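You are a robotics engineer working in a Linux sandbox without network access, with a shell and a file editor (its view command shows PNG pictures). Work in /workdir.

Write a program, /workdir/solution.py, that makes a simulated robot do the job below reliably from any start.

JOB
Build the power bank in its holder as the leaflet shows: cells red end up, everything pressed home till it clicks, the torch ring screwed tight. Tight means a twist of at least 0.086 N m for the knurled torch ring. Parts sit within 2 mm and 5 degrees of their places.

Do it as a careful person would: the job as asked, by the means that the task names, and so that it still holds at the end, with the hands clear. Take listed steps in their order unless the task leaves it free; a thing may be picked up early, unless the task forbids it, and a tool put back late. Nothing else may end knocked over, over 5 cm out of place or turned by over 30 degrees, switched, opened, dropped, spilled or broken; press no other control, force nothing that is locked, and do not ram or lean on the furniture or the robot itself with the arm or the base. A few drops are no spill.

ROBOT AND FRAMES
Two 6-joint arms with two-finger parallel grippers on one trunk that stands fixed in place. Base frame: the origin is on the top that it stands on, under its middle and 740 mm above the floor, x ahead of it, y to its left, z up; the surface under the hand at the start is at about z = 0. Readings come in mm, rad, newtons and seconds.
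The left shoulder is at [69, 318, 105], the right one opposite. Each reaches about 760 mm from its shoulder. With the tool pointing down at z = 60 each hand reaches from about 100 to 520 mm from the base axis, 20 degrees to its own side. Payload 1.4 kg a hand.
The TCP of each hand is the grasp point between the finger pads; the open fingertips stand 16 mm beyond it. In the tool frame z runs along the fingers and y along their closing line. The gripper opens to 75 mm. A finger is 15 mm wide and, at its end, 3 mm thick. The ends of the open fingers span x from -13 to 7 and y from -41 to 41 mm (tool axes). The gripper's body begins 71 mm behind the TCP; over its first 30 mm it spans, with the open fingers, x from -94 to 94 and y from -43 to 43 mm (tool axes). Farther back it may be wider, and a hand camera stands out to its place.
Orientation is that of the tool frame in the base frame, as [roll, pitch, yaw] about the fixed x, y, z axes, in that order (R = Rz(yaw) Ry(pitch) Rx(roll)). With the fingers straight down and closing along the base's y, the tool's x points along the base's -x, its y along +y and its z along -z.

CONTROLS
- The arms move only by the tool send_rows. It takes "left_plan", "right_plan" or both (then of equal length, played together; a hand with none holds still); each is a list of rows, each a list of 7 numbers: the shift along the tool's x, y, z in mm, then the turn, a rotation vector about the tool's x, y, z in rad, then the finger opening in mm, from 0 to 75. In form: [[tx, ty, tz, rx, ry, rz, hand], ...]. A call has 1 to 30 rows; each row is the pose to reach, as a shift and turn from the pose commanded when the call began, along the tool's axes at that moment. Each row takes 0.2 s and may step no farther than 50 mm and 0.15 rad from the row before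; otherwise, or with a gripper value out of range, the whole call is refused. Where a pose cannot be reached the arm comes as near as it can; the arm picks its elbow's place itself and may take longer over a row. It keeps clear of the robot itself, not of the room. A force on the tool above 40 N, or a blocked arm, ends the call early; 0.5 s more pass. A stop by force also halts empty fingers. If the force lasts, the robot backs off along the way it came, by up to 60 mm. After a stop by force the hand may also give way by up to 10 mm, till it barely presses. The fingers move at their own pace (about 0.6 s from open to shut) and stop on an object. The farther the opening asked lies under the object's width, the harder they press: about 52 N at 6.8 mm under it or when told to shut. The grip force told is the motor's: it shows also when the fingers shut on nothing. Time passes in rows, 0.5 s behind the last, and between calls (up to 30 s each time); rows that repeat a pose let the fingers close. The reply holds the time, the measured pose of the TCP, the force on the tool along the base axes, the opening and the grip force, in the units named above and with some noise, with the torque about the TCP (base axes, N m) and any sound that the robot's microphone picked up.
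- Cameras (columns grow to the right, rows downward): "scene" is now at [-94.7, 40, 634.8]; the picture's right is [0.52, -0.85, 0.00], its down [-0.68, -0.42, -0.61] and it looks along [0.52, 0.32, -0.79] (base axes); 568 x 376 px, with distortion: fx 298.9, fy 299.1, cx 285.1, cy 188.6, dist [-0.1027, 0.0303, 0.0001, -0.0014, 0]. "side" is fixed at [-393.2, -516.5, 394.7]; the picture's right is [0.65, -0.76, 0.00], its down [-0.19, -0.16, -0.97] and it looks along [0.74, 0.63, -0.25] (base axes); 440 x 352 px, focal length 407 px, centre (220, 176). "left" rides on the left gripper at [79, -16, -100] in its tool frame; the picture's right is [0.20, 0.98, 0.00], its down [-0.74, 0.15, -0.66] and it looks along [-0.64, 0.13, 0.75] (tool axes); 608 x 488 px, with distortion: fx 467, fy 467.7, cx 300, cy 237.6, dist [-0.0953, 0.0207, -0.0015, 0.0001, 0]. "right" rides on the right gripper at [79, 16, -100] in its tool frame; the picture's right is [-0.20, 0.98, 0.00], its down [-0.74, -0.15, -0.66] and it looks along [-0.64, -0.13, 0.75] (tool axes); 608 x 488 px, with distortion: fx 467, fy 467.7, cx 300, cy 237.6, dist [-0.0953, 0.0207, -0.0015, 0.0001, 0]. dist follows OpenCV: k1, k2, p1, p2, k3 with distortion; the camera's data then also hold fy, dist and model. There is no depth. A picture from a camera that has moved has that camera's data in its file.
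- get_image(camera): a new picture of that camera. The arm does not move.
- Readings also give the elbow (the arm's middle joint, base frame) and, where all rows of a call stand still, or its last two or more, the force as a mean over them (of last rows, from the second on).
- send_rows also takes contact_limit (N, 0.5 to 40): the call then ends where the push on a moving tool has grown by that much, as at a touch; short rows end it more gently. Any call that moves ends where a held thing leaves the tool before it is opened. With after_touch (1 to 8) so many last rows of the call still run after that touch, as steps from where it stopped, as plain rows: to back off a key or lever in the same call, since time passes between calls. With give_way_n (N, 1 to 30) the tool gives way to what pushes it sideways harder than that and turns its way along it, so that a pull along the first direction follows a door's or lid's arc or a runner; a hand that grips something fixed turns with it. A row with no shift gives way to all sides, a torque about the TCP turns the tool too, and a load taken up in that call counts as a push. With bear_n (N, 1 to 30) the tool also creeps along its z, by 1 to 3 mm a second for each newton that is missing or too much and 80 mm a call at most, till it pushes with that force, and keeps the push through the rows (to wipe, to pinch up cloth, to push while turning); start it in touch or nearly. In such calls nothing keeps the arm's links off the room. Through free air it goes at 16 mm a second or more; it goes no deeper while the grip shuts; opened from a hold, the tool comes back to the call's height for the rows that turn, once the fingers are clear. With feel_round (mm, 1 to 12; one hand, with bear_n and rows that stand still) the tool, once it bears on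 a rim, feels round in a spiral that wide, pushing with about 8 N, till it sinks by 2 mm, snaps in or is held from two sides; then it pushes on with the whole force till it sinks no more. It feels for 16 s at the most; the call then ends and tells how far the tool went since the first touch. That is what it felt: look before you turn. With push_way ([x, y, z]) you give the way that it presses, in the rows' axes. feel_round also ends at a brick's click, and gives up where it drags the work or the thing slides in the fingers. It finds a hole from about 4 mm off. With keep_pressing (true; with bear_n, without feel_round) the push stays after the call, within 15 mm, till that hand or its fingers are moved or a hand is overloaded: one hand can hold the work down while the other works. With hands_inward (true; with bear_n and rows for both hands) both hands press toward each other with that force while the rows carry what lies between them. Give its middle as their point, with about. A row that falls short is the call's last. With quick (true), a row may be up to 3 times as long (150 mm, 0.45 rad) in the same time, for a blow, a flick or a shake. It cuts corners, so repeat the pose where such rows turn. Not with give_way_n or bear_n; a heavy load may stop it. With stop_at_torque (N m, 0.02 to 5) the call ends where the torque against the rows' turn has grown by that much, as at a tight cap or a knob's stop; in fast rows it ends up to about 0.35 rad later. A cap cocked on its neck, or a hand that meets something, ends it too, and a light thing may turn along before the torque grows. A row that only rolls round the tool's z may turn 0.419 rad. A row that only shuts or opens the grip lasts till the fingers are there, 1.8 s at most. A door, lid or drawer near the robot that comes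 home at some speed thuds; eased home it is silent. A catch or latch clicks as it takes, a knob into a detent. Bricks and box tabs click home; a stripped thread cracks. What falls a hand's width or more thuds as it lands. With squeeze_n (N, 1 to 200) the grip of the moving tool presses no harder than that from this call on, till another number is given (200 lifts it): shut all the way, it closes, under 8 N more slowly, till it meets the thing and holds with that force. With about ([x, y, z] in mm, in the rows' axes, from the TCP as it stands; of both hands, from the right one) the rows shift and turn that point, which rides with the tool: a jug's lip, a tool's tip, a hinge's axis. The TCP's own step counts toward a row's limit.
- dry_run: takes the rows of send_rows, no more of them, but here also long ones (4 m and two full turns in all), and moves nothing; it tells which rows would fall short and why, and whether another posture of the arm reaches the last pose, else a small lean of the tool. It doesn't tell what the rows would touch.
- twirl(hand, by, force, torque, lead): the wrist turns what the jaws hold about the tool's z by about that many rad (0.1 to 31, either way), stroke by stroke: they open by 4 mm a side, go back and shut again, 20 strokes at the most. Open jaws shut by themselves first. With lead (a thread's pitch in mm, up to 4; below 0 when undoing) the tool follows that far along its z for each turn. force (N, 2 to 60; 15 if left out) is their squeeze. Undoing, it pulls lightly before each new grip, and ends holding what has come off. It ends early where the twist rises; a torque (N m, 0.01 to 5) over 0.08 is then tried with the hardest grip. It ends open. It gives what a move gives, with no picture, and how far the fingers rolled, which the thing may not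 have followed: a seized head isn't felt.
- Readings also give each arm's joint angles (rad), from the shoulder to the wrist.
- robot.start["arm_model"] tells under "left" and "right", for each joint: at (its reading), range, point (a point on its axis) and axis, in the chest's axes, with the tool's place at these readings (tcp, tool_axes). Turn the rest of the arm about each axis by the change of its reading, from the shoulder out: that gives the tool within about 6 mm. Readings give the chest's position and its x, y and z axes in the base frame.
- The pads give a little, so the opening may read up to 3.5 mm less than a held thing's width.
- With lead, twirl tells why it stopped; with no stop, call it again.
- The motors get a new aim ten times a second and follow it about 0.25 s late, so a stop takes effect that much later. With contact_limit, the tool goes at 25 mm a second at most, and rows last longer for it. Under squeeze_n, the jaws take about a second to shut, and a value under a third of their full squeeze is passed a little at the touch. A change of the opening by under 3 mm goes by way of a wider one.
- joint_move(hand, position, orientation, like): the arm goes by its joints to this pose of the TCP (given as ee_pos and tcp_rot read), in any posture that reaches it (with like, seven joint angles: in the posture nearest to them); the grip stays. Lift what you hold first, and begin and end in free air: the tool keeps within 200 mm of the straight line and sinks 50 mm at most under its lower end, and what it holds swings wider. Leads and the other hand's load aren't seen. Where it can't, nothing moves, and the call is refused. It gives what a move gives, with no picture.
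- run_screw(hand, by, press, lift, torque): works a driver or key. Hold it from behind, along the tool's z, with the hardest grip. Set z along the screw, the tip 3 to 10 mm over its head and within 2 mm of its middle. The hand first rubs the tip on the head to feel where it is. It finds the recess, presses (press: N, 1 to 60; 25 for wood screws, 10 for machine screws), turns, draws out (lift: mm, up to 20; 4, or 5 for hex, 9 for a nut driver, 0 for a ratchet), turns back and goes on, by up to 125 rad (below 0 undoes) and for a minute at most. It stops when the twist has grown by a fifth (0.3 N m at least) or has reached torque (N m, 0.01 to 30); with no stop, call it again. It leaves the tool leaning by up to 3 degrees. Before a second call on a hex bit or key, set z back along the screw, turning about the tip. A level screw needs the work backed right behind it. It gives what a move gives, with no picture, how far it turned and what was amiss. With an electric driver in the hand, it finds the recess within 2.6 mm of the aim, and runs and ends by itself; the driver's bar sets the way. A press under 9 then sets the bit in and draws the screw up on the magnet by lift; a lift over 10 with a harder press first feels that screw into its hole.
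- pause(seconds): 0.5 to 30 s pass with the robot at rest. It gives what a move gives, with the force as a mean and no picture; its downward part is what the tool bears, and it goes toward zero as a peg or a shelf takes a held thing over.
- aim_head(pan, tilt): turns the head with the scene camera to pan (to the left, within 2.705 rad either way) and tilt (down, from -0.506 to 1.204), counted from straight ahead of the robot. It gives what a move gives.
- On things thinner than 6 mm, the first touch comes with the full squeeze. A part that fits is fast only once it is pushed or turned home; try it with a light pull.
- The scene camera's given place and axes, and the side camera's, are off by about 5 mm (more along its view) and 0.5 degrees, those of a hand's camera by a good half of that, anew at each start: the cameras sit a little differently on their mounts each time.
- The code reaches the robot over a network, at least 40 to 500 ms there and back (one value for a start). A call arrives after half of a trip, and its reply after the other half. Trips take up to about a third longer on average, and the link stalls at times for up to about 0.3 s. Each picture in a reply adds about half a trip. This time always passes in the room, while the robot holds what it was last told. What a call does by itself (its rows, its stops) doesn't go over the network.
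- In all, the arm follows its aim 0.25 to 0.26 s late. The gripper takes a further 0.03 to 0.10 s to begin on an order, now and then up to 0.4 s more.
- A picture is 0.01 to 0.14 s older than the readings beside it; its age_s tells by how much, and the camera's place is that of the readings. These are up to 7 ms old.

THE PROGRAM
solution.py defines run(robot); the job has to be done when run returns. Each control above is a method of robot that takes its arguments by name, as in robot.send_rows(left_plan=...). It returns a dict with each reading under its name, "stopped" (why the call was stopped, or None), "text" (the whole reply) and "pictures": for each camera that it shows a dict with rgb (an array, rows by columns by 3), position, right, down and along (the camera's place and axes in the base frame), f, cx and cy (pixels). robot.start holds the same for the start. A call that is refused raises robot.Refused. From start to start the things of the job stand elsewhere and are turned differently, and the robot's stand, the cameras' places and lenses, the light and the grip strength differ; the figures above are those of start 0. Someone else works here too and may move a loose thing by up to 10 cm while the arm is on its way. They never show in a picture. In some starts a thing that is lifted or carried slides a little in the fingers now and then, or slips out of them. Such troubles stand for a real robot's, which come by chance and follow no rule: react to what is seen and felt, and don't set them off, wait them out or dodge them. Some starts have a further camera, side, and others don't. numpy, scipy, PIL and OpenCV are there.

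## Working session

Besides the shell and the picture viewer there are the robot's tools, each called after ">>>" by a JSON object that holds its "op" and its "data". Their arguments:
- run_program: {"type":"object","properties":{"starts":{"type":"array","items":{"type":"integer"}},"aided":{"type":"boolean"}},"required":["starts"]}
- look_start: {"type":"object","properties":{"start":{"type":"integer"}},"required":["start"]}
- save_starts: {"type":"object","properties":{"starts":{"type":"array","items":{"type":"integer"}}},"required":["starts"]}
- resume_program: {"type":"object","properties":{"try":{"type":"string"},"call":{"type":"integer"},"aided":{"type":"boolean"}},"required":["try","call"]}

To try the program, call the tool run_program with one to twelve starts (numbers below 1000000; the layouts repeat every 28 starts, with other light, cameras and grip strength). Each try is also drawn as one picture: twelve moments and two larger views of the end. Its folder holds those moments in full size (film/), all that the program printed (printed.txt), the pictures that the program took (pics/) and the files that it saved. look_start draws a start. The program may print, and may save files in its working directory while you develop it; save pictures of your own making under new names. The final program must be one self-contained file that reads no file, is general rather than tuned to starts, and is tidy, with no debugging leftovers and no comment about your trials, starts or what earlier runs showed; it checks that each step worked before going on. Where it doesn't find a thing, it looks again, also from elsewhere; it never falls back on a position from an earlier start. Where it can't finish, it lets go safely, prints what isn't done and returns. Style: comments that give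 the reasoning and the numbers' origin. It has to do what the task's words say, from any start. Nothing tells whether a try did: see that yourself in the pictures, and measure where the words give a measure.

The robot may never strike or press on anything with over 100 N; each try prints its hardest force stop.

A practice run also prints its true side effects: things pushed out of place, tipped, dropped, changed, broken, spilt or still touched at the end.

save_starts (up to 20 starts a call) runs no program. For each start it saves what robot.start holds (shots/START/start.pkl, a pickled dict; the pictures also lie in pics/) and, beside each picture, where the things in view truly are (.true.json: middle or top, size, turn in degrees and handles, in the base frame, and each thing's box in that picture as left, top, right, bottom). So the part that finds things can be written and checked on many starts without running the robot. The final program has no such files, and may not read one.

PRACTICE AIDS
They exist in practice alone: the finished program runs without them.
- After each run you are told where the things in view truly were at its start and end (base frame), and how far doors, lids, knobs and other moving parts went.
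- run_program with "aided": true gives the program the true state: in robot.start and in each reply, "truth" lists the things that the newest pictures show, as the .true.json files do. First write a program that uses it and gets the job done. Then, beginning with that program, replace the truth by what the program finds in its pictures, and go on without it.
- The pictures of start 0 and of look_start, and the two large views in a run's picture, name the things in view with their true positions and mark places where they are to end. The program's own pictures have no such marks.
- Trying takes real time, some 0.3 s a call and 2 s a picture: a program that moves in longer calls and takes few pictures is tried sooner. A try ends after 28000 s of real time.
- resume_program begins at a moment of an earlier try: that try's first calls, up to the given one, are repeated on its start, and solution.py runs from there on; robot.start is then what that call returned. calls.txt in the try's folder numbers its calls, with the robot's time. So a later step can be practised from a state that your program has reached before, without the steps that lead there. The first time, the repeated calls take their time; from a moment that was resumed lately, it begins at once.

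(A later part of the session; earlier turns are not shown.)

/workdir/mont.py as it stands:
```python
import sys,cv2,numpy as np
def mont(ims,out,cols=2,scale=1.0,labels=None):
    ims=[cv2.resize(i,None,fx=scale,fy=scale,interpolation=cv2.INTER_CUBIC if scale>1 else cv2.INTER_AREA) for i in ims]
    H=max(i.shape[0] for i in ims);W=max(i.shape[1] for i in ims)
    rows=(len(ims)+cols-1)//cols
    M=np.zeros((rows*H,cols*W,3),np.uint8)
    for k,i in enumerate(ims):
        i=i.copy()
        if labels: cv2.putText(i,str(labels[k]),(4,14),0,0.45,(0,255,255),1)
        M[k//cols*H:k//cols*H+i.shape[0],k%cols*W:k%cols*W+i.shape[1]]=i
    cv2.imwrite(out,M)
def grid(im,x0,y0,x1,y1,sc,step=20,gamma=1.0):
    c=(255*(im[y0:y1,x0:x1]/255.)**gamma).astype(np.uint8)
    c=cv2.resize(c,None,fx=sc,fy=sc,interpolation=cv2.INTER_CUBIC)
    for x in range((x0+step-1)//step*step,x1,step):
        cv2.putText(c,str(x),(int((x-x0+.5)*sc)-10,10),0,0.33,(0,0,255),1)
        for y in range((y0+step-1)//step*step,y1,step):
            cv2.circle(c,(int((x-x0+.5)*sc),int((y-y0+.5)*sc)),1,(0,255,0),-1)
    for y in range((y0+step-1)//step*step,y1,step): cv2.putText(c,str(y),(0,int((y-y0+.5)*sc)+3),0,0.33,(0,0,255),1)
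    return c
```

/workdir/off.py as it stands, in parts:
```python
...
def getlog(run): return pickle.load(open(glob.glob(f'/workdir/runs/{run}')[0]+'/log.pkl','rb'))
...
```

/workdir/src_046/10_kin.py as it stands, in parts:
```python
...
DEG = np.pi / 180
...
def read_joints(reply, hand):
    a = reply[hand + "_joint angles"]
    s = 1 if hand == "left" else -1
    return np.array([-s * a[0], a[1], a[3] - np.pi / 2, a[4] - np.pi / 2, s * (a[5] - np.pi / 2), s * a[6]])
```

```bash
cd /workdir && sed -n '/=== red/,$p' runs/046_start94/log.txt | cut -c1-200 | head -70; echo; sed -n '/=== reflector/,$p' runs/046_start97/log.txt | grep -v dry_run | cut -c1-260 | head -50
```

```text
=== red contact plate t 752.8 call 459
 inspect True [400.32 588.57  12.53  -0.21   0.81  85.23] moved [-1.35  0.57 -2.24] things 8
 grip 1.6 left [  1.48   0.    -1.22   0.   -10.     0.  ] 54.0 q [ 41.78  43.   -23.78 -26.02   5.8   45.17]
 close 0.96 126 [-1.27 -1.19  0.1   0.18 -0.18 -0.26]
 lined 0 [ 0.88  0.3  -0.23]
 lined 0 [ 0.84  0.54 -0.19]
 lined 0 [ 1.07  0.52 -0.06]
 lined 0 [0.81 0.27 0.03]
 at [-0.54  0.92 -2.34 -0.08  0.13  0.12]
TROUBLE the fingers missed the red contact plate [('persist', 2337), ('put_in', 2242), ('fetch', 1979), ('take', 1882), ('pick', 1781)]
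 inspect True [411.86 594.08   2.76   3.64   2.53  86.37] moved [10.46  6.87 -9.87] things 8
 grip 4.7 left [  1.48   0.     1.08   0.   -10.     0.  ] 54.0 q [ 40.02  49.04 -32.82 -20.98   9.54  47.77]
 close 0.95 122 [-5.69 -0.69  8.5  14.6   0.97 -0.25]
TROUBLE a pose is out of reach [('persist', 2337), ('put_in', 2242), ('fetch', 1979), ('take', 1882), ('pick', 1764), ('joints', 797)]
 inspect True [411.18 589.89  11.7   14.67  14.12  85.58] moved [-1.6   1.65  0.57] things 8
 grip 7.4 left [-11.12   0.    -0.4    0.   -20.     0.  ] 54.0 q [ 32.27  54.   -41.38  -9.99  25.92  53.68]
 close 0.99 142 [-0.24  0.14 -1.89  0.27  0.07  0.11]
 lined 1 [0.13 0.49 0.28]
 lined 0 [0.11 0.43 0.36]
 lined 0 [-0.1   0.36  0.27]
 lined 0 [0.48 0.75 0.28]
  down [0.25 0.2  4.08]
 at [-1.42  0.22 -2.85 -0.13 -0.21  0.33]
TROUBLE the fingers missed the red contact plate [('persist', 2337), ('put_in', 2242), ('fetch', 1979), ('take', 1882), ('pick', 1781)]
 inspect True [412.01 588.79  11.69  14.37  13.95  85.01] moved [ 1.58 -0.89  1.73] things 8
 grip 13.6 left [-11.12   0.    -0.4    0.   -20.     0.  ] 54.0 q [ 32.18  53.5  -40.53 -10.72  25.64  53.12]
 close 0.99 142 [ 0.69  0.83 -2.09  0.26  0.15  0.18]
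 lined 0 [0.07 0.68 0.05]
 lined 0 [ 0.43  1.02 -0.08]
 lined 0 [0.67 1.27 0.01]
 lined 0 [0.2  0.95 0.02]
  down [0.17 0.01 5.09]
 at [-1.14  0.18 -3.15 -0.1  -0.11  0.04]
TROUBLE the fingers missed the red contact plate [('persist', 2337), ('put_in', 2242), ('fetch', 1979), ('take', 1882), ('pick', 1781)]
 inspect True [411.53 588.74  10.97  14.76  14.04  84.66] moved [ 0.91 -0.83  1.02] things 8
 grip 19.6 left [-11.12   0.    -0.4    0.   -20.     0.  ] 54.0 q [ 32.08  53.45 -40.19 -10.94  25.95  52.86]
 close 1.0 144 [ 1.62  0.27 -1.38 -0.13  0.24  0.26]
 lined 2 [-0.66 -0.87  0.17]
 lined 0 [-0.2  -0.58  0.13]
 lined 0 [-0.8  -1.12  0.19]
 lined 0 [-0.92 -1.1   0.22]
  down [0.2  0.06 4.94]
 at [-2.95 -0.5  -3.08 -0.44 -0.2   0.27]
TROUBLE the fingers missed the red contact plate [('persist', 2337), ('put_in', 2242), ('fetch', 1979), ('take', 1882), ('pick', 1781)]
 inspect True [411.98 588.98  11.17  14.61  13.91  84.74] moved [ 1.01 -1.43  1.44] things 8
 grip 25.7 left [-11.12   0.    -0.4    0.   -20.     0.  ] 54.0 q [ 32.12  53.42 -40.23 -11.02  25.84  52.89]
 close 0.98 141 [ 2.31  0.28 -0.92 -0.08  0.06  0.41]
 lined 4 [1.4  1.32 0.31]
 lined 2 [-0.45  0.09  0.31]
 lined 0 [-0.28  0.23  0.37]
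 lined 0 [-0.24  0.06  0.39]
  down [0.36 0.16 3.16]
  down [0.38 0.26 5.66]
 at [-2.2  -1.   -2.71 -0.27  0.01  0.47]
TROUBLE the fingers missed the red contact plate [('persist', 2337), ('put_in', 2242), ('fetch', 1979), ('take', 1882), ('pick', 1781)]
end 589 calls 1391 s, cpu 82

=== reflector t 1031.8 call 643
 inspect True [139.   320.13  -3.3    0.18   0.3    0.02] moved [-2.63  0.59 -0.47] things 4
 make way reflector
 inspect True [139.45 319.03  -1.14  -0.45   0.02  -0.01] moved [ 0.45 -1.1   2.16] things 4
 grip 7.0 left [ -1.96 -20.5    5.48   0.    30.     0.  ] 75.0 q [ 28.13   3.53  49.76 -27.13  -8.36  14.31]
TROUBLE something is in the hand's way [('persist', 2337), ('put_in', 2242), ('fetch', 1983), ('make_way', 1939), ('shift_aside', 1894), ('take', 1882), ('pick', 1760), ('travel', 1322), ('travel', 991), ('follow', 875)]
 inspect True [139.11 318.77  -1.71  -0.59   0.28   0.  ] moved [-0.33 -0.26 -0.56] things 4
 make way reflector
 inspect True [139.93 319.16  -0.93  -0.51   0.02  -0.  ] moved [0.82 0.39 0.77] things 4
 grip 8.3 left [ -1.05 -20.5    6.97   0.    40.     0.  ] 75.0 q [ 40.2   13.98  46.38 -24.72 -12.41  15.  ]
   # 814 send_rows {'hardest press of base, trunk or arm so far': '39 N'}
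TROUBLE something is in the hand's way [('persist', 2337), ('put_in', 2242), ('fetch', 1983), ('make_way', 1939), ('shift_aside', 1894), ('take', 1882), ('pick', 1760), ('travel', 1322), ('travel', 991), ('follow', 875)]
   # 816 send_rows {'left hand out of reach, approached as far as the arm can': "row 4 (row 4: the arm would meet the robot's body; short by 4.0 mm and 0.052 rad)", 'hardest press of base, trunk or arm so far': '39 N'}
TROUBLE the arm was stopped: left hand out of reach, approached as far as the arm can [('persist', 2335), ('recover', 1868), ('rise', 951), ('follow', 872), ('send', 831)]
   # 820 send_rows {'left hand out of reach, approached as far as the arm can': "row 1 (row 1: the arm would meet the robot's body; short by 8.0 mm and 0.07 rad)", 'hardest press of base, trunk or arm so far': '39 N'}
TROUBLE the arm was stopped: left hand out of reach, approached as far as the arm can [('persist', 2335), ('recover', 1868), ('rise', 951), ('follow', 872), ('send', 831)]
   # 824 send_rows {'left hand out of reach, approached as far as the arm can': "row 1 (row 1: the arm would meet the robot's body; short by 8.0 mm and 0.07 rad)", 'hardest press of base, trunk or arm so far': '39 N'}
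TROUBLE the arm was stopped: left hand out of reach, approached as far as the arm can [('persist', 2335), ('recover', 1868), ('rise', 951), ('follow', 872), ('send', 831)]
   # 829 send_rows {'hardest press of base, trunk or arm so far': '39 N'}
   # 830 joint_move {'hardest press of base, trunk or arm so far': '39 N'}
   # 867 send_rows {'hardest press of base, trunk or arm so far': '39 N'}
 inspect True [138.16 319.99  -1.73  -0.61   0.48   0.01] moved [-1.77  0.83 -0.8 ] things 4
 make way reflector
   # 944 send_rows {'hardest press of base, trunk or arm so far': '39 N'}
 inspect True [138.03 319.33  -1.64  -0.49   0.44   0.01] moved [-0.13 -0.67  0.09] things 4
TROUBLE the reflector cannot be gripped where it lies [('persist', 2337), ('put_in', 2242), ('fetch', 1983), ('make_way', 1947)]
   # 1147 send_rows {'hardest press of base, trunk or arm so far': '39 N'}
 inspect True [138.3  319.36  -1.54  -0.59   0.29  -0.01] moved [0.27 0.03 0.1 ] things 4
 make way reflector
   # 1221 send_rows {'hardest press of base, trunk or arm so far': '39 N'}
 inspect True [138.83 319.24  -1.56  -0.58   0.31   0.  ] moved [ 0.53 -0.12 -0.02] things 4
TROUBLE the reflector cannot be gripped where it lies [('persist', 2337), ('put_in', 2242), ('fetch', 1983), ('make_way', 1947)]
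   # 1429 send_rows {'hardest press of base, trunk or arm so far': '39 N'}
 inspect True [138.22 319.36  -1.41  -0.61   0.28  -0.  ] moved [-0.61  0.12  0.14] things 4
 make way reflector
   # 1503 send_rows {'hardest press of base, trunk or arm so far': '39 N'}
 inspect True [138.24 319.47  -1.61  -0.71   0.18  -0.  ] moved [ 0.01  0.11 -0.19] things 4
TROUBLE the reflector cannot be gripped where it lies [('persist', 2337), ('put_in', 2242), ('fetch', 1983), ('make_way', 1947)]
   # 1706 send_rows {'hardest press of base, trunk or arm so far': '39 N'}
 inspect True [138.33 319.63  -1.65  -0.6    0.32   0.02] moved [ 0.1   0.17 -0.04] things 4
 make way reflector
   # 1782 send_rows {'hardest press of base, trunk or arm so far': '39 N'}
 inspect True [138.86 319.43  -2.25  -0.71   0.36   0.02] moved [ 0.53 -0.21 -0.6 ] things 4
TROUBLE the reflector cannot be gripped where it lies [('persist', 2337), ('put_in', 2242), ('fetch', 1983), ('make_way', 1947)]
   # 1994 send_rows {'hardest press of base, trunk or arm so far': '39 N'}
 inspect True [138.84 319.41  -1.94  -0.67   0.38   0.01] moved [-0.02 -0.02  0.31] things 4
 make way reflector
   # 2075 send_rows {'hardest press of base, trunk or arm so far': '39 N'}
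 inspect True [139.01 318.87  -1.81  -0.61   0.35  -0.  ] moved [ 0.17 -0.53  0.12] things 4
TROUBLE the reflector cannot be gripped where it lies [('persist', 2337), ('put_in', 2242), ('fetch', 1983), ('make_way', 1947)]
```

```bash
cd /workdir && sed -n '331,372p' runs/046_start87/log.txt | cut -c1-150; grep -n "heard" runs/046_start87/log.txt | tail -4; cat > t31.py <<'E'
from off import *
for run in ['046_start87','046_start90','046_start93','044_start73','044_start74','046_start84','046_start88']:
    L,V=getlog(run);print(run)
    sn=[i for i,l in enumerate(L) if 'snap' in str(l[3].get('heard'))]
    i=sn[13]
    for l in L[i-1:i+3]:
        r=l[3];h='left' if '90' not in run else 'right'
        if h+'_ft_force' in r: print('  ',l[0],r.get('heard'),r[h+'_ee_pos'],r[h+'_ft_force'],r[h+'_wrist_torque'],r[h+'_grip_width'],r[h+'_finger_force'],r['clock'])
E
python t31.py; grep -B3 -A3 "'pop'" runs/04[45]*/log.txt | cut -c1-170 | head -80
```

```text
=== cover t 1005.0 call 605
 fix 0.89 83 [ 0.28 -0.05 -0.68  0.29  0.24 -0.06] sd [0.21 0.07 0.14]
 lined 0 [-0.5   0.58 -0.13]
 pressed [ 9.53 -0.82 89.25] to [11.22  0.57 87.66] False
 lined 0 [ 0.81 -0.41  0.16]
 pressed [-10.86   0.74  90.13] to [-9.4   1.95 87.72] False
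 inspect True [479.43 375.92  -0.36   0.53  -0.82 135.82] moved [ 5.05  4.55 -2.74] things 5
 grip 3.1 left [  1.48   0.     6.78   0.   -10.     0.  ] 69.0 q [  8.5   43.17 -21.96 -22.07  -8.6  -55.11]
 close 0.97 114 [ 2.8  -1.38 -0.66 -0.36 -0.6  -0.25]
 lined 0 [-0.89 -0.33  0.03]
 lined 0 [-0.68 -0.17 -0.05]
 at [-0.42  0.67  0.1   0.23  0.25 -0.09]
 held 1.0 101 [-0.98 -0.05  0.26 -0.08  0.18 -0.03] 52.1
 held 0.92 94 [-0.05  0.09  0.06  0.61  0.01  0.22] 52.1
 fix 0.87 48 [ 0.18 -0.14 -0.15  0.22  0.31 -0.01] sd [0.21 0.3  0.31]
 held 0.97 98 [ 0.05 -0.09  0.   -0.35 -0.01 -0.16] 52.1
 fix 0.0 0 [0. 0. 0. 0. 0. 0.] sd [0.77 0.87 0.53]
 lined 2 [0.41 0.15 0.13]
 entered [-0.43  0.24 -1.15  0.09  0.47 -0.18] False
 MISSED
 held 0.91 92 [-0.72 -0.28  0.67 -0.32  0.33  0.24] 52.1
 fix 1.0 12 [ 0.09 -0.11 -0.01 -0.02  0.02  0.08] sd [0.75 0.14 0.49]
 lined 3 [-0.58 -0.1   0.07]
 entered [-0.77 -0.42 -2.14  0.26  0.29 -0.24] False
   # 648 send_rows {'heard': 'snap'}
 pushed 16 [-1.48 -0.98  0.65 -0.29  0.4  -0.4 ] False
 pushed 24.0 [-1.88 -0.5   0.81 -0.48  0.47 -0.46] False
 lined 0 [-0.45 -0.48  0.06]
 pressed [  0.18  -0.02 106.48] to [  0.83  -0.13 105.91] False
 lined 0 [0.61 0.27 0.01]
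 pressed [ -1.14   0.82 107.15] to [  0.15   1.26 106.06] False
 fix 0.57 50 [ 0.24 -0.27  0.15 -0.24 -0.06 -0.08] sd [0.14 0.06 0.4 ]
 measure cover 0.9 [-0.39 -0.75  0.01 -0.26  0.5  -0.48] []
=== reflector t 1106.4 call 663
 inspect True [509.5  236.5   -0.6   -0.04   0.02  -0.  ] moved [0.97 0.66 0.29] things 4
 grip 2.9 left [  3.88   0.     6.1    0.   -20.     0.  ] 36.0 q [ -7.22  39.43 -13.97 -40.08  -1.7   -3.71]
 close 0.87 62 [ 0.31 -1.51  2.5  -0.13 -0.43  0.06]
  down [0.28 1.47 5.78]
 table 0.6156954137917161 2.5163656281386046
 lined 1 [-0.78  0.95 -0.29]
 at [-0.45 -0.77  0.86  0.17 -0.06 -0.37]
 held 0.85 35 [ 1.82  0.07  0.01 -0.01 -0.06 -0.  ] 17.9
281:   # 518 send_rows {'heard': 'snap'}
316:   # 579 send_rows {'heard': 'snap, pop'}
355:   # 648 send_rows {'heard': 'snap'}
433:   # 776 send_rows {'heard': 'snap'}
046_start87
   578 None [314.8, 320.0, 65.5] [-1.3, 1.1, 0.4] [0.03, -0.01, 0.0] 52.5 58.1 957.5
   579 snap, pop [314.8, 319.3, 64.1] [-1.7, 1.7, 0.0] [-0.03, -0.31, 0.0] 52.5 58.1 960.2
   580 None [314.9, 320.6, 64.5] [2.6, 1.1, 1.4] [0.05, -0.13, 0.1] 52.5 57.6 963.0
   581 None [314.9, 320.1, 64.3] [-0.1, 0.0, 0.4] [-0.01, 0.02, 0.0] 65.3 0.0 964.2
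046_start90
   575 None [315.8, -74.8, 74.5] [2.8, 1.7, 1.6] [0.01, 0.08, 0.03] 52.5 51.7 992.0
   576 snap, pop [316.3, -75.0, 72.4] [0.4, 0.6, 0.9] [-0.28, 0.19, -0.02] 52.5 52.0 994.8
   577 None [316.5, -75.2, 72.3] [1.3, 2.4, -0.3] [-0.05, 0.05, 0.01] 52.5 51.9 997.5
   578 None [316.3, -75.0, 72.0] [-1.2, -1.7, 1.9] [-0.06, 0.08, 0.03] 52.5 52.1 1000.3
046_start93
   599 None [317.5, 329.4, 67.4] [-3.1, -1.2, -1.4] [-0.01, -0.07, -0.01] 52.4 57.7 1025.2
   600 snap, pop [318.1, 329.8, 65.8] [-1.0, -0.9, 2.0] [-0.01, -0.03, 0.07] 52.4 58.0 1027.9
   601 None [318.2, 329.3, 66.2] [-0.7, -0.8, 1.5] [0.08, 0.01, -0.05] 52.4 57.2 1030.6
   602 None [318.1, 329.6, 66.1] [0.1, 0.3, 0.7] [-0.06, 0.02, 0.01] 65.4 0.1 1031.7
044_start73
   540 None [312.5, 436.5, 67.0] [-3.9, -0.7, -0.3] [-0.02, -0.07, -0.06] 52.4 59.3 819.2
   541 snap, pop [312.7, 437.2, 66.0] [-2.2, -1.6, 0.6] [0.11, -0.16, -0.04] 52.4 60.3 821.8
   542 None [312.8, 436.5, 65.3] [-2.6, -0.7, -0.4] [0.08, 0.02, 0.02] 65.1 0.0 822.8
044_start74
   1148 None [250.6, 300.9, 509.5] [-0.3, 0.3, -0.2] [0.01, 0.01, -0.02] 74.6 0.1 1892.2
   1149 snap [250.6, 300.9, 509.5] [0.2, 0.7, -0.4] [0.03, 0.0, 0.02] 74.6 0.1 1893.9
   1150 snap, pop [250.6, 300.7, 509.5] [0.3, 0.6, -1.1] [0.03, 0.02, 0.01] 74.6 0.0 1896.6
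   1151 None [250.6, 300.9, 509.5] [0.3, 0.9, -0.3] [0.0, 0.02, -0.02] 74.6 0.0 1898.9
046_start84
   594 None [319.3, 329.8, 66.5] [-0.5, 0.5, 1.5] [0.03, 0.01, -0.05] 52.3 52.1 1041.5
   595 snap [319.4, 330.1, 65.4] [1.0, 0.3, 2.8] [0.0, -0.26, 0.04] 52.3 51.7 1044.2
   596 None [319.4, 330.1, 65.3] [0.7, 1.0, 1.3] [-0.06, 0.06, -0.02] 65.5 0.1 1045.3
046_start88
   572 None [313.0, 325.2, 64.4] [2.7, 0.9, 1.6] [-0.06, 0.06, 0.0] 52.2 49.5 922.0
   573 snap [312.8, 326.0, 63.3] [0.6, 0.5, 2.5] [0.05, -0.01, -0.01] 52.2 50.0 924.7
   574 None [313.0, 325.7, 63.2] [-0.9, 0.3, 0.3] [-0.04, -0.01, -0.02] 65.4 0.1 925.9
runs/044_start74/log.txt- lined 4 [0.46 0.02 0.02]
runs/044_start74/log.txt-   # 769 send_rows {'heard': 'snap'}
runs/044_start74/log.txt- entered [-0.27 -0.55 -3.62 -0.08  0.03 -0.01] True
runs/044_start74/log.txt:   # 770 send_rows {'heard': 'pop'}
runs/044_start74/log.txt- pushed 14 [-0.35 -0.09 -1.3   0.03 -0.06 -0.07] True
runs/044_start74/log.txt- fix 0.8 116 [-0.74 -1.    0.73  0.09  0.15  0.04] sd [0.18 0.05 0.19]
runs/044_start74/log.txt- measure board 0.88 [ 0.04  0.16 -0.81 -1.57 -0.72 -0.05] []
--
runs/044_start74/log.txt- MISSED
runs/044_start74/log.txt- fix 0.0 0 [0. 0. 0. 0. 0. 0.] sd [0.89 0.9  0.7 ]
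runs/044_start74/log.txt- lined 0 [0.42 0.12 0.11]
runs/044_start74/log.txt:   # 1014 send_rows {'heard': 'pop'}
runs/044_start74/log.txt- entered [-0.2   0.05  2.42 -0.23 -0.44 -0.13] False
runs/044_start74/log.txt- MISSED
runs/044_start74/log.txt- fix 0.0 0 [0. 0. 0. 0. 0. 0.] sd [0.89 0.9  0.7 ]
--
runs/045_start58/log.txt- lined 4 [-0.36  0.2  -0.17]
runs/045_start58/log.txt-   # 265 send_rows {'heard': 'snap'}
runs/045_start58/log.txt- entered [-0.14 -0.35 -4.33  0.75  0.03  0.2 ] True
runs/045_start58/log.txt:   # 266 send_rows {'heard': 'pop'}
runs/045_start58/log.txt-TROUBLE made up [('persist', 2334), ('put_in', 2446), ('put_in', 2245), ('set_in', 2426)]
runs/045_start58/log.txt- fix 0.95 164 [ 0.15 -0.51  0.15 -0.11 -0.05 -0.01] sd [0.09 0.04 0.15]
runs/045_start58/log.txt- measure grey cell spacer 0.91 [-0.51  0.49  1.75 -0.08  0.3  -0.05] [([314.0, 330.0, 19.0], -90.0, 0)]
--
runs/045_start76/log.txt- entered [ 0.22  0.15 -3.16  0.38  0.12  0.01] False
runs/045_start76/log.txt-   # 158 send_rows {'heard': 'snap'}
runs/045_start76/log.txt- pushed 12 [ 0.72 -0.2  -0.23  0.39  0.05  0.15] True
runs/045_start76/log.txt:   # 159 send_rows {'heard': 'pop'}
runs/045_start76/log.txt-TROUBLE made up [('persist', 2334), ('put_in', 2446), ('put_in', 2245), ('set_in', 2426)]
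runs/045_start76/log.txt- fix 0.93 150 [-0.16  0.28 -0.1   0.   -0.04  0.06] sd [0.09 0.04 0.15]
runs/045_start76/log.txt- measure grey cell spacer 0.99 [-0.61 -0.02  0.46  0.09  0.36 -0.1 ] [([315.0, -70.0, 18.0], 90.0, 0)]
```

View /workdir/runs/046_start94/film.png

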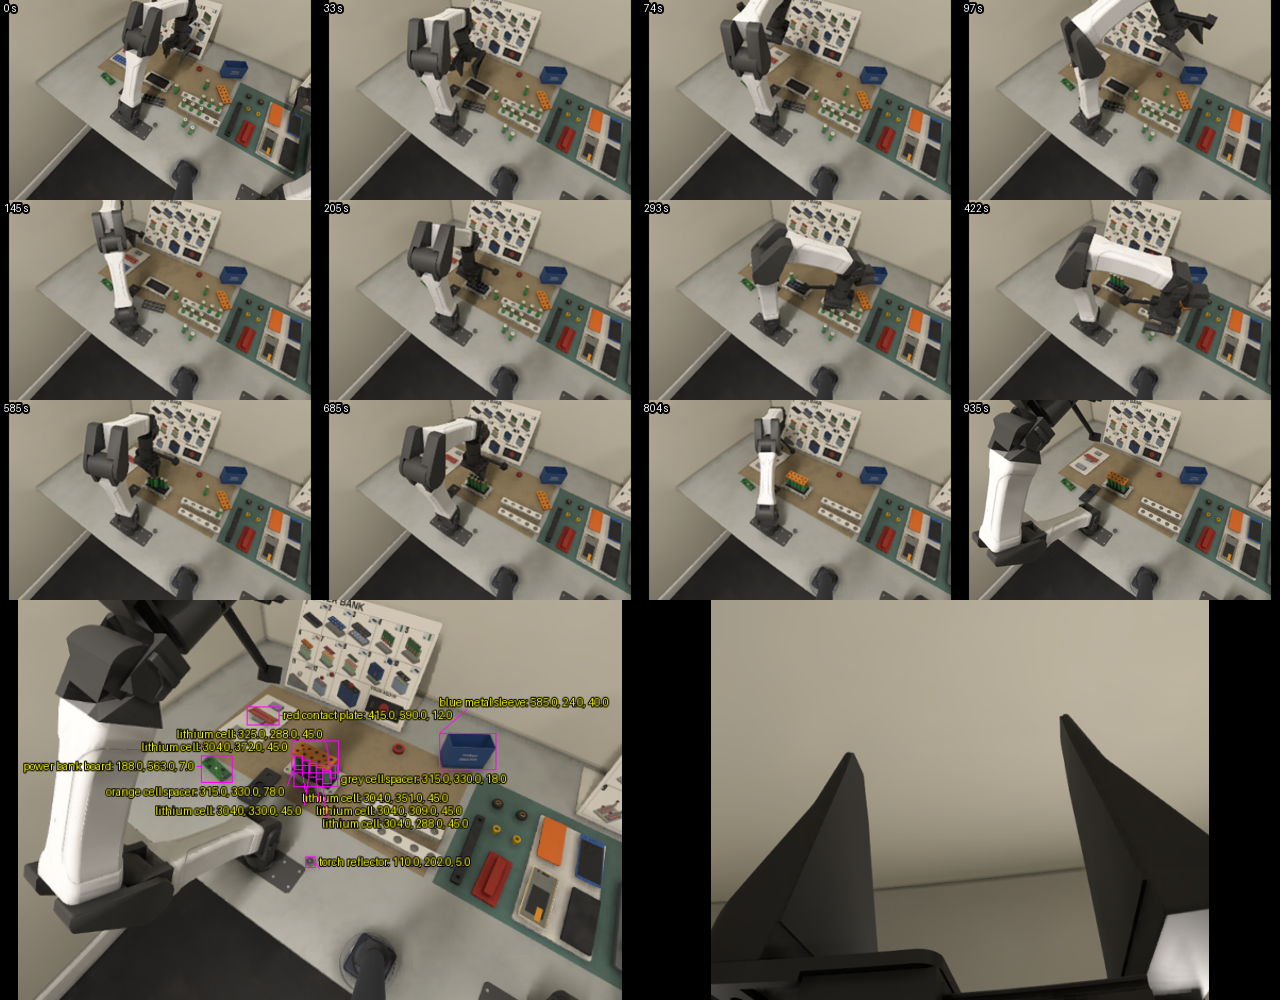

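```bash
cd /workdir && sed -n '373,445p' runs/046_start87/log.txt | grep -v "lined\|held" | cut -c1-130; cat > t31.py <<'E'
from off import *
L,V=getlog('046_start94')
for l in L:
    r=l[3]
    if 459<l[0] and l[1]=='send_rows' and (l[0]<480 or 'squeeze_n' in l[2]): print(l[0],l[2],r['left_ee_pos'],r['left_grip_width'],r['left_finger_force'],r['left_ft_force'], (r['follow'][0]-r['follow'][1])/DEG if 'follow' in r else '')
print([(i,v['tag'],v['n']) for i,v in enumerate(V) if v['n']>459])
E
python t31.py
```

```text
 fix 0.82 97 [-0.79 -2.78 -0.36 -0.5  -0.05 -0.49] sd [0.16 0.24 0.09]
 fix 0.7 82 [ 0.07  1.44 -0.27 -0.04  0.04  0.15] sd [0.14 0.21 0.08]
 entered [ 0.57 -0.26  0.16 -0.42  0.41 -0.39] False
 MISSED
 fix 0.71 82 [-0.46 -0.49  0.22 -0.12  0.05  0.03] sd [0.13 0.2  0.08]
 entered [-0.01 -0.03 -0.11 -0.29  0.36 -0.14] False
 MISSED
 fix 0.74 86 [ 0.22  0.12 -0.09 -0.07 -0.05  0.1 ] sd [0.13 0.2  0.08]
 entered [ 0.44  0.49 -0.11 -0.2   0.17 -0.17] False
 MISSED
 fix 0.77 88 [ 0.27 -0.52  0.12 -0.13 -0.07  0.05] sd [0.13 0.2  0.08]
 entered [ 0.34 -0.14  0.25 -0.12 -0.24 -0.38] False
 MISSED
 fix 0.75 89 [ 0.67 -0.24  0.09 -0.03  0.04  0.15] sd [0.12 0.19 0.08]
 entered [-0.48 -0.63 -0.43 -0.44  0.59 -0.02] False
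 MISSED
 fix 0.75 87 [-1.29  0.31 -0.11  0.01  0.04 -0.23] sd [0.13 0.19 0.08]
 entered [-0.16  0.42  0.23 -0.85 -0.3   0.03] False
 MISSED
 fix 0.75 88 [ 0.42 -0.15  0.04 -0.02 -0.04  0.1 ] sd [0.13 0.19 0.08]
 entered [ 0.14  0.14 -0.08 -0.23 -0.18 -0.15] False
 MISSED
 fix 0.79 90 [-0.24 -0.42  0.18 -0.12  0.05  0.03] sd [0.13 0.2  0.08]
 entered [-0.39 -0.16 -0.07  0.15 -0.07 -0.31] False
 MISSED
 fix 0.81 93 [ 0.61 -0.18 -0.1  -0.04 -0.02  0.11] sd [0.13 0.19 0.08]
 entered [ 1.59 -0.17 -2.63 -0.3   0.23 -0.15] False
 fix 0.97 96 [-0.53 -0.18  0.51 -0.1   0.3  -0.5 ] sd [0.2  0.1  0.17]
 measure reflector 0.91 [ 0.51 -0.54  0.    0.01  0.    0.  ] []
=== torch ring t 1265.0 call 754
 inspect True [388.42 299.75  -1.89  -0.77   0.24   0.03] moved [-0.05  0.36 -0.03] things 3
 grip 4.8 left [-3.32  0.    4.65  0.   10.    0.  ] 48.0 q [  9.74  32.83   0.02 -20.99  -9.83  46.67]
 close 0.9 65 [-1.38  0.77  2.26  0.11 -0.22 -0.02]
 at [-0.45 -0.06  0.83  0.05  0.07 -0.1 ]
 fix 0.56 80 [ 0.18  0.48 -0.77  0.24  0.01 -0.04] sd [0.09 0.1  0.18]
 fix 0.51 74 [-0.3  -0.13 -0.07  0.    0.06 -0.04] sd [0.09 0.09 0.15]
   # 776 send_rows {'heard': 'snap'}
 entered [-0.59 -0.89 -1.66  0.84 -0.48 -0.28] False
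 fix 0.96 86 [-0.25 -0.06  0.37  0.2  -0.2  -0.36] sd [0.27 0.1  0.2 ]
 measure torch ring 0.89 [ 0.81 -0.46 -0.63  0.4   1.19  0.  ] []
 fix 0.87 74 [-0.7   0.33 -0.46  0.19  0.47 -0.3 ] sd [0.21 0.09 0.14]
 measure torch ring 0.9 [-0.38  0.11  0.31 -0.3   0.73  0.02] []
  turned 0 0.02 [-0.46  0.2  -0.15  0.35 -0.02 -0.35] [0.1, -0.06, 0.05] 31.5
  turned -90 0.02 [-0.26 -0.68  0.01  0.15 -0.15 -0.13] [-0.01, 0.07, 0.06] 31.5
 fix 0.86 76 [-0.42  0.11  0.06  0.06  0.03 -0.2 ] sd [0.19 0.08 0.13]
 measure torch ring 0.88 [ 0.06  0.05 -0.93 -0.61  0.27  0.02] []
  turned 0 0.01 [-0.93  0.29 -0.94 -0.06 -0.17 -0.09] [0.04, -0.11, 0.04] 31.3
462 {} [399.5, 522.8, 119.8] 75.1 0.0 [-9.2, -8.2, -4.5] [ 0.07  0.19 -0.29  0.28 -0.32 -0.4 ]
466 {} [405.1, 589.2, 39.4] 54.2 0.1 [1.6, 2.0, 0.8] [ 0.09 -0.92  0.6  -0.2   0.14  0.05]
468 {} [404.9, 585.7, 24.7] 54.2 0.1 [1.8, 2.3, -0.7] [-0.1  -0.5  -0.27  0.03  0.1  -0.14]
469 {} [404.9, 585.7, 24.8] 54.2 0.0 [3.0, 3.2, 0.0] 
470 {} [404.3, 586.7, 28.7] 54.2 0.1 [8.3, 7.1, 1.5] [ 0.   -0.1  -0.05  0.05  0.07  0.02]
471 {} [404.1, 586.6, 28.5] 54.2 0.2 [5.8, 4.2, 0.3] 
472 {} [404.7, 587.5, 30.8] 54.2 0.0 [2.8, 2.2, -0.1] [ 0.   -0.13  0.51 -0.43  0.02  0.14]
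473 {} [404.7, 587.5, 30.9] 54.2 0.2 [2.6, 1.7, 0.4] 
474 {} [404.9, 587.3, 30.8] 54.2 0.0 [2.2, 1.9, 0.9] [0.   0.15 0.   0.09 0.01 0.09]
475 {} [404.8, 587.3, 30.6] 54.2 0.1 [0.4, 0.0, 0.4] 
476 {} [404.9, 587.5, 32.0] 54.2 0.0 [1.1, 1.9, 1.4] [ 0.    0.1   0.39 -0.4  -0.11  0.08]
477 {'squeeze_n': 200} [414.4, 589.5, 41.8] 1.1 46.0 [0.2, -0.8, 2.6] 
478 {} [410.0, 588.1, 35.2] 53.8 0.1 [-0.1, 0.2, 2.1] 
479 {} [409.8, 588.8, 116.0] 53.8 0.0 [6.9, 6.1, 1.8] [-0.06 -0.37 -0.1   0.24  0.23  0.15]
510 {'squeeze_n': 200} [419.2, 575.0, 29.3] 0.0 40.3 [-0.7, -0.9, 1.9] 
532 {'squeeze_n': 200} [418.4, 574.4, 29.4] 0.0 36.7 [4.0, 2.2, 3.1] 
556 {'squeeze_n': 200} [420.2, 577.1, 29.0] 0.3 36.7 [-1.8, -1.1, 1.5] 
586 {'squeeze_n': 200} [420.8, 577.3, 28.9] 0.0 30.4 [5.0, 2.9, 4.5] 
[(133, 'red contact plate', 463), (134, 'red contact plate', 467), (135, 'red contact plate', 483), (136, 'red contact plate', 487), (137, 'red contact plate', 492), (138, 'red contact plate', 496), (139, 'red contact plate', 515), (140, 'red contact plate', 519), (141, 'red contact plate', 537), (142, 'red contact plate', 541), (143, 'red contact plate', 561), (144, 'red contact plate', 565)]
```

```bash
cd /workdir && python show.py 046_start94 "[133,134,135,136,137,138,143,144]" 400 p 4; grep -n "PLATE = \|def plate" -A1 src/30_parts.py; grep -n "tray" src/5*.py; cat > t31.py <<'E'
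from off import *
L,V=getlog('046_start94')
for l in L:
    r=l[3]
    if 461<l[0]<512 and l[1]=='send_rows': print(l[0],l[2],r['left_ee_pos'],r['left_grip_width'],read_joints(r,'left')/DEG, (r['follow'][3])/DEG if 'follow' in r else '')
import glob
for run in sorted(glob.glob('runs/046*')):
    L,V=getlog(run[5:]);n=np.zeros(6);m=0
    for l in L:
        if 'follow' in l[3] and l[3]['follow'][5]:
            f=l[3]['follow']
            if f[2][0]==0 and f[2][2]==0: m+=1;n+=(f[2]==0)&(abs(f[0]-f[1])>0.25*DEG)
    print(run,m,n)
E
python t31.py
```

```text
173:BLUE_PLATE = Kind("blue contact plate", blue_edges, (107, 44, 2), -2, (12, 0))  # on a block of the tray, or on the table
174-GREY_SPACER = Kind("grey cell spacer", grey_edges, (107, 44, 10), 5.7)
--
178:RED_PLATE = Kind("red contact plate", red_edges, (100, 38, 2), -2, (12, 0))
179-BOARD = Kind("board", board_edges, (98, 36, 7), 1.5, (3,))  # on anything
src/55_bench.py:25:        self.tray = []  # its floor and its blocks, as boxes
src/55_bench.py:186:        return self.fixtures() + self.holder_boxes() + self.tray + [thing.box for thing in self.things if thing not in ignored]
src/55_bench.py:212:    def strays(self, picture, ignored=None):
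src/55_bench.py:242:        for streak in self.strays(picture) if len(self.built) > 1 and self.wanted(CELL) and not self.known(CELL) else ():
src/55_bench.py:266:        # The tray's three blocks stand in a row, 74 mm apart, with the contact plates on the first two.
src/55_bench.py:269:                tray = flat(*red.pose[:2, 3], 0, yaw_of(blue.pose) + wrap(yaw_of(red.pose) - yaw_of(blue.pose), np.pi) / 2)
src/55_bench.py:270:                self.tray = [(tray, (140, 214, 3))] + [(tray @ shift(0, y), (44, 24, 12)) for y in (-74, 0, 74)]
462 {} [399.5, 522.8, 119.8] 75.1 [ 38.22  36.38 -32.42  -6.    -0.62  48.82] [-0.47  0.65 -0.54  0.6   0.6   0.52]
466 {} [405.1, 589.2, 39.4] 54.2 [ 41.83  43.72 -27.09 -22.91   5.68  45.09] [ 0.45  0.74  0.52 -0.76  0.15 -0.57]
468 {} [404.9, 585.7, 24.7] 54.2 [ 41.42  43.49 -23.48 -26.12   6.03  45.32] [-0.43 -0.84  0.89 -0.89  0.45  0.35]
469 {} [404.9, 585.7, 24.8] 54.2 [ 41.42  43.37 -23.48 -26.12   6.03  45.32] 
470 {} [404.3, 586.7, 28.7] 54.2 [ 41.6   42.91 -23.42 -26.12   5.91  45.32] [ 0.01 -1.17  0.07 -0.08 -0.07 -0.13]
471 {} [404.1, 586.6, 28.5] 54.2 [ 41.6   42.91 -23.42 -26.12   5.91  45.32] 
472 {} [404.7, 587.5, 30.8] 54.2 [ 41.6   42.91 -23.88 -25.71   5.91  45.21] [ 0.01 -1.2   0.07 -0.08 -0.07 -0.13]
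473 {} [404.7, 587.5, 30.9] 54.2 [ 41.6   42.91 -23.88 -25.71   5.91  45.21] 
474 {} [404.9, 587.3, 30.8] 54.2 [ 41.6   42.91 -23.88 -25.71   5.91  45.09] [ 0.01  0.38  0.07 -0.08 -0.07 -0.13]
475 {} [404.8, 587.3, 30.6] 54.2 [ 41.6   42.91 -23.88 -25.71   5.91  45.09] 
476 {} [404.9, 587.5, 32.0] 54.2 [ 41.6   42.97 -24.28 -25.43   6.03  44.98] [ 0.01  0.44  0.08 -0.08 -0.07 -0.13]
477 {'squeeze_n': 200} [414.4, 589.5, 41.8] 1.1 [ 41.48  42.11 -25.03 -26.4    4.48  45.38] 
478 {} [410.0, 588.1, 35.2] 53.8 [ 41.48  42.8  -24.68 -25.89   5.11  44.98] 
479 {} [409.8, 588.8, 116.0] 53.8 [ 41.71  42.91 -43.3   -9.1    4.71  44.92] [ 0.49 -1.1   0.74 -0.82 -0.68 -0.57]
482 {} [398.3, 521.8, 118.8] 74.7 [ 38.27  36.78 -32.7   -5.32  -1.02  48.47] [-0.44 -1.13  0.73  0.77 -0.69  0.25]
486 {} [415.8, 593.7, 32.7] 53.7 [ 40.11  49.22 -35.4  -18.21   9.52  47.73] [ 0.5  -1.26  0.85 -0.88  0.19 -0.54]
488 {} [415.5, 592.7, 117.6] 53.7 [ 40.11  44.58 -46.91  -7.72   9.18  47.5 ] [ 0.5  -1.29  0.69 -0.71 -0.68 -0.52]
491 {} [405.6, 524.1, 121.0] 74.6 [ 37.7   36.1  -32.48  -8.01  -1.08  43.89] [-0.48 -1.33  0.8  -0.78 -0.68 -0.52]
495 {} [421.5, 575.4, 44.1] 53.7 [ 32.09  54.37 -46.    -6.69  25.91  53.92] [-0.48  0.49 -0.61 -0.69  0.55  0.48]
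497 {} [419.0, 572.4, 31.2] 53.6 [ 32.03  53.69 -41.7   -9.61  25.91  53.69] [-0.49 -1.22  0.67 -0.65  0.57 -0.5 ]
498 {} [418.0, 573.7, 31.4] 53.7 [ 32.09  53.69 -41.7   -9.61  26.31  53.69] [ 0.03 -0.28  0.34 -0.13  0.65 -0.03]
499 {} [418.0, 573.7, 31.4] 53.7 [ 32.09  53.69 -41.7   -9.61  26.31  53.69] 
500 {} [418.2, 574.2, 31.1] 53.6 [ 32.09  54.09 -42.22  -9.33  26.2   53.57] [ 0.03  0.45  0.34 -0.13  0.05 -0.03]
501 {} [418.0, 574.1, 30.9] 53.6 [ 32.09  54.09 -42.22  -9.21  26.2   53.69] 
502 {} [418.3, 573.9, 31.0] 53.6 [ 32.09  54.2  -42.39  -9.1   26.2   53.69] [ 0.03  0.6   0.34 -0.13  0.05 -0.03]
503 {} [418.0, 574.0, 30.9] 53.6 [ 32.09  54.2  -42.39  -9.1   26.2   53.69] 
504 {} [417.6, 574.6, 31.2] 53.6 [ 32.2   54.37 -42.79  -8.7   26.2   53.69] [ 0.03  0.77  0.34 -0.12  0.05 -0.03]
505 {} [417.7, 574.1, 31.0] 53.6 [ 32.2   54.37 -42.79  -8.7   26.2   53.69] 
506 {} [417.1, 574.1, 30.9] 53.6 [ 32.2   55.   -43.82  -7.9   26.2   53.57] [ 0.03  0.88  0.34 -0.12  0.05 -0.03]
507 {} [418.0, 573.9, 30.2] 42.7 [ 32.09  54.89 -43.59  -8.18  26.2   53.69] 
508 {} [418.2, 574.3, 29.1] 42.6 [ 32.09  54.49 -42.67  -8.98  26.2   53.57] [ 0.03 -0.95  0.85 -0.81  0.05 -0.03]
509 {} [418.6, 574.1, 28.7] 42.6 [ 32.09  54.6  -42.67  -8.98  26.2   53.57] 
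510 {'squeeze_n': 200} [419.2, 575.0, 29.3] 0.0 [ 32.2   54.49 -42.62  -9.33  26.08  53.57] 
511 {} [419.2, 575.1, 114.2] 0.0 [ 32.49  43.77 -43.71  -7.09  25.22  53.23] [ 0.49 -1.    0.83 -0.8  -0.61 -0.43]
runs/046_start100 66 [0. 0. 0. 1. 0. 0.]
runs/046_start84 92 [0. 0. 7. 4. 0. 0.]
runs/046_start87 99 [ 0.  0. 10.  3.  0.  0.]
runs/046_start88 64 [0. 0. 0. 1. 0. 0.]
runs/046_start89 81 [ 0.  0.  3. 10.  0.  0.]
runs/046_start90 78 [0. 0. 4. 1. 0. 0.]
runs/046_start91 80 [0. 0. 3. 2. 0. 0.]
runs/046_start93 53 [0. 0. 4. 3. 0. 0.]
runs/046_start94 64 [ 0.  0. 17. 15.  0.  0.]
runs/046_start96 116 [0. 0. 3. 2. 0. 1.]
runs/046_start97 45 [0. 0. 1. 1. 0. 0.]
runs/046_start99 81 [0. 0. 4. 2. 0. 0.]
```

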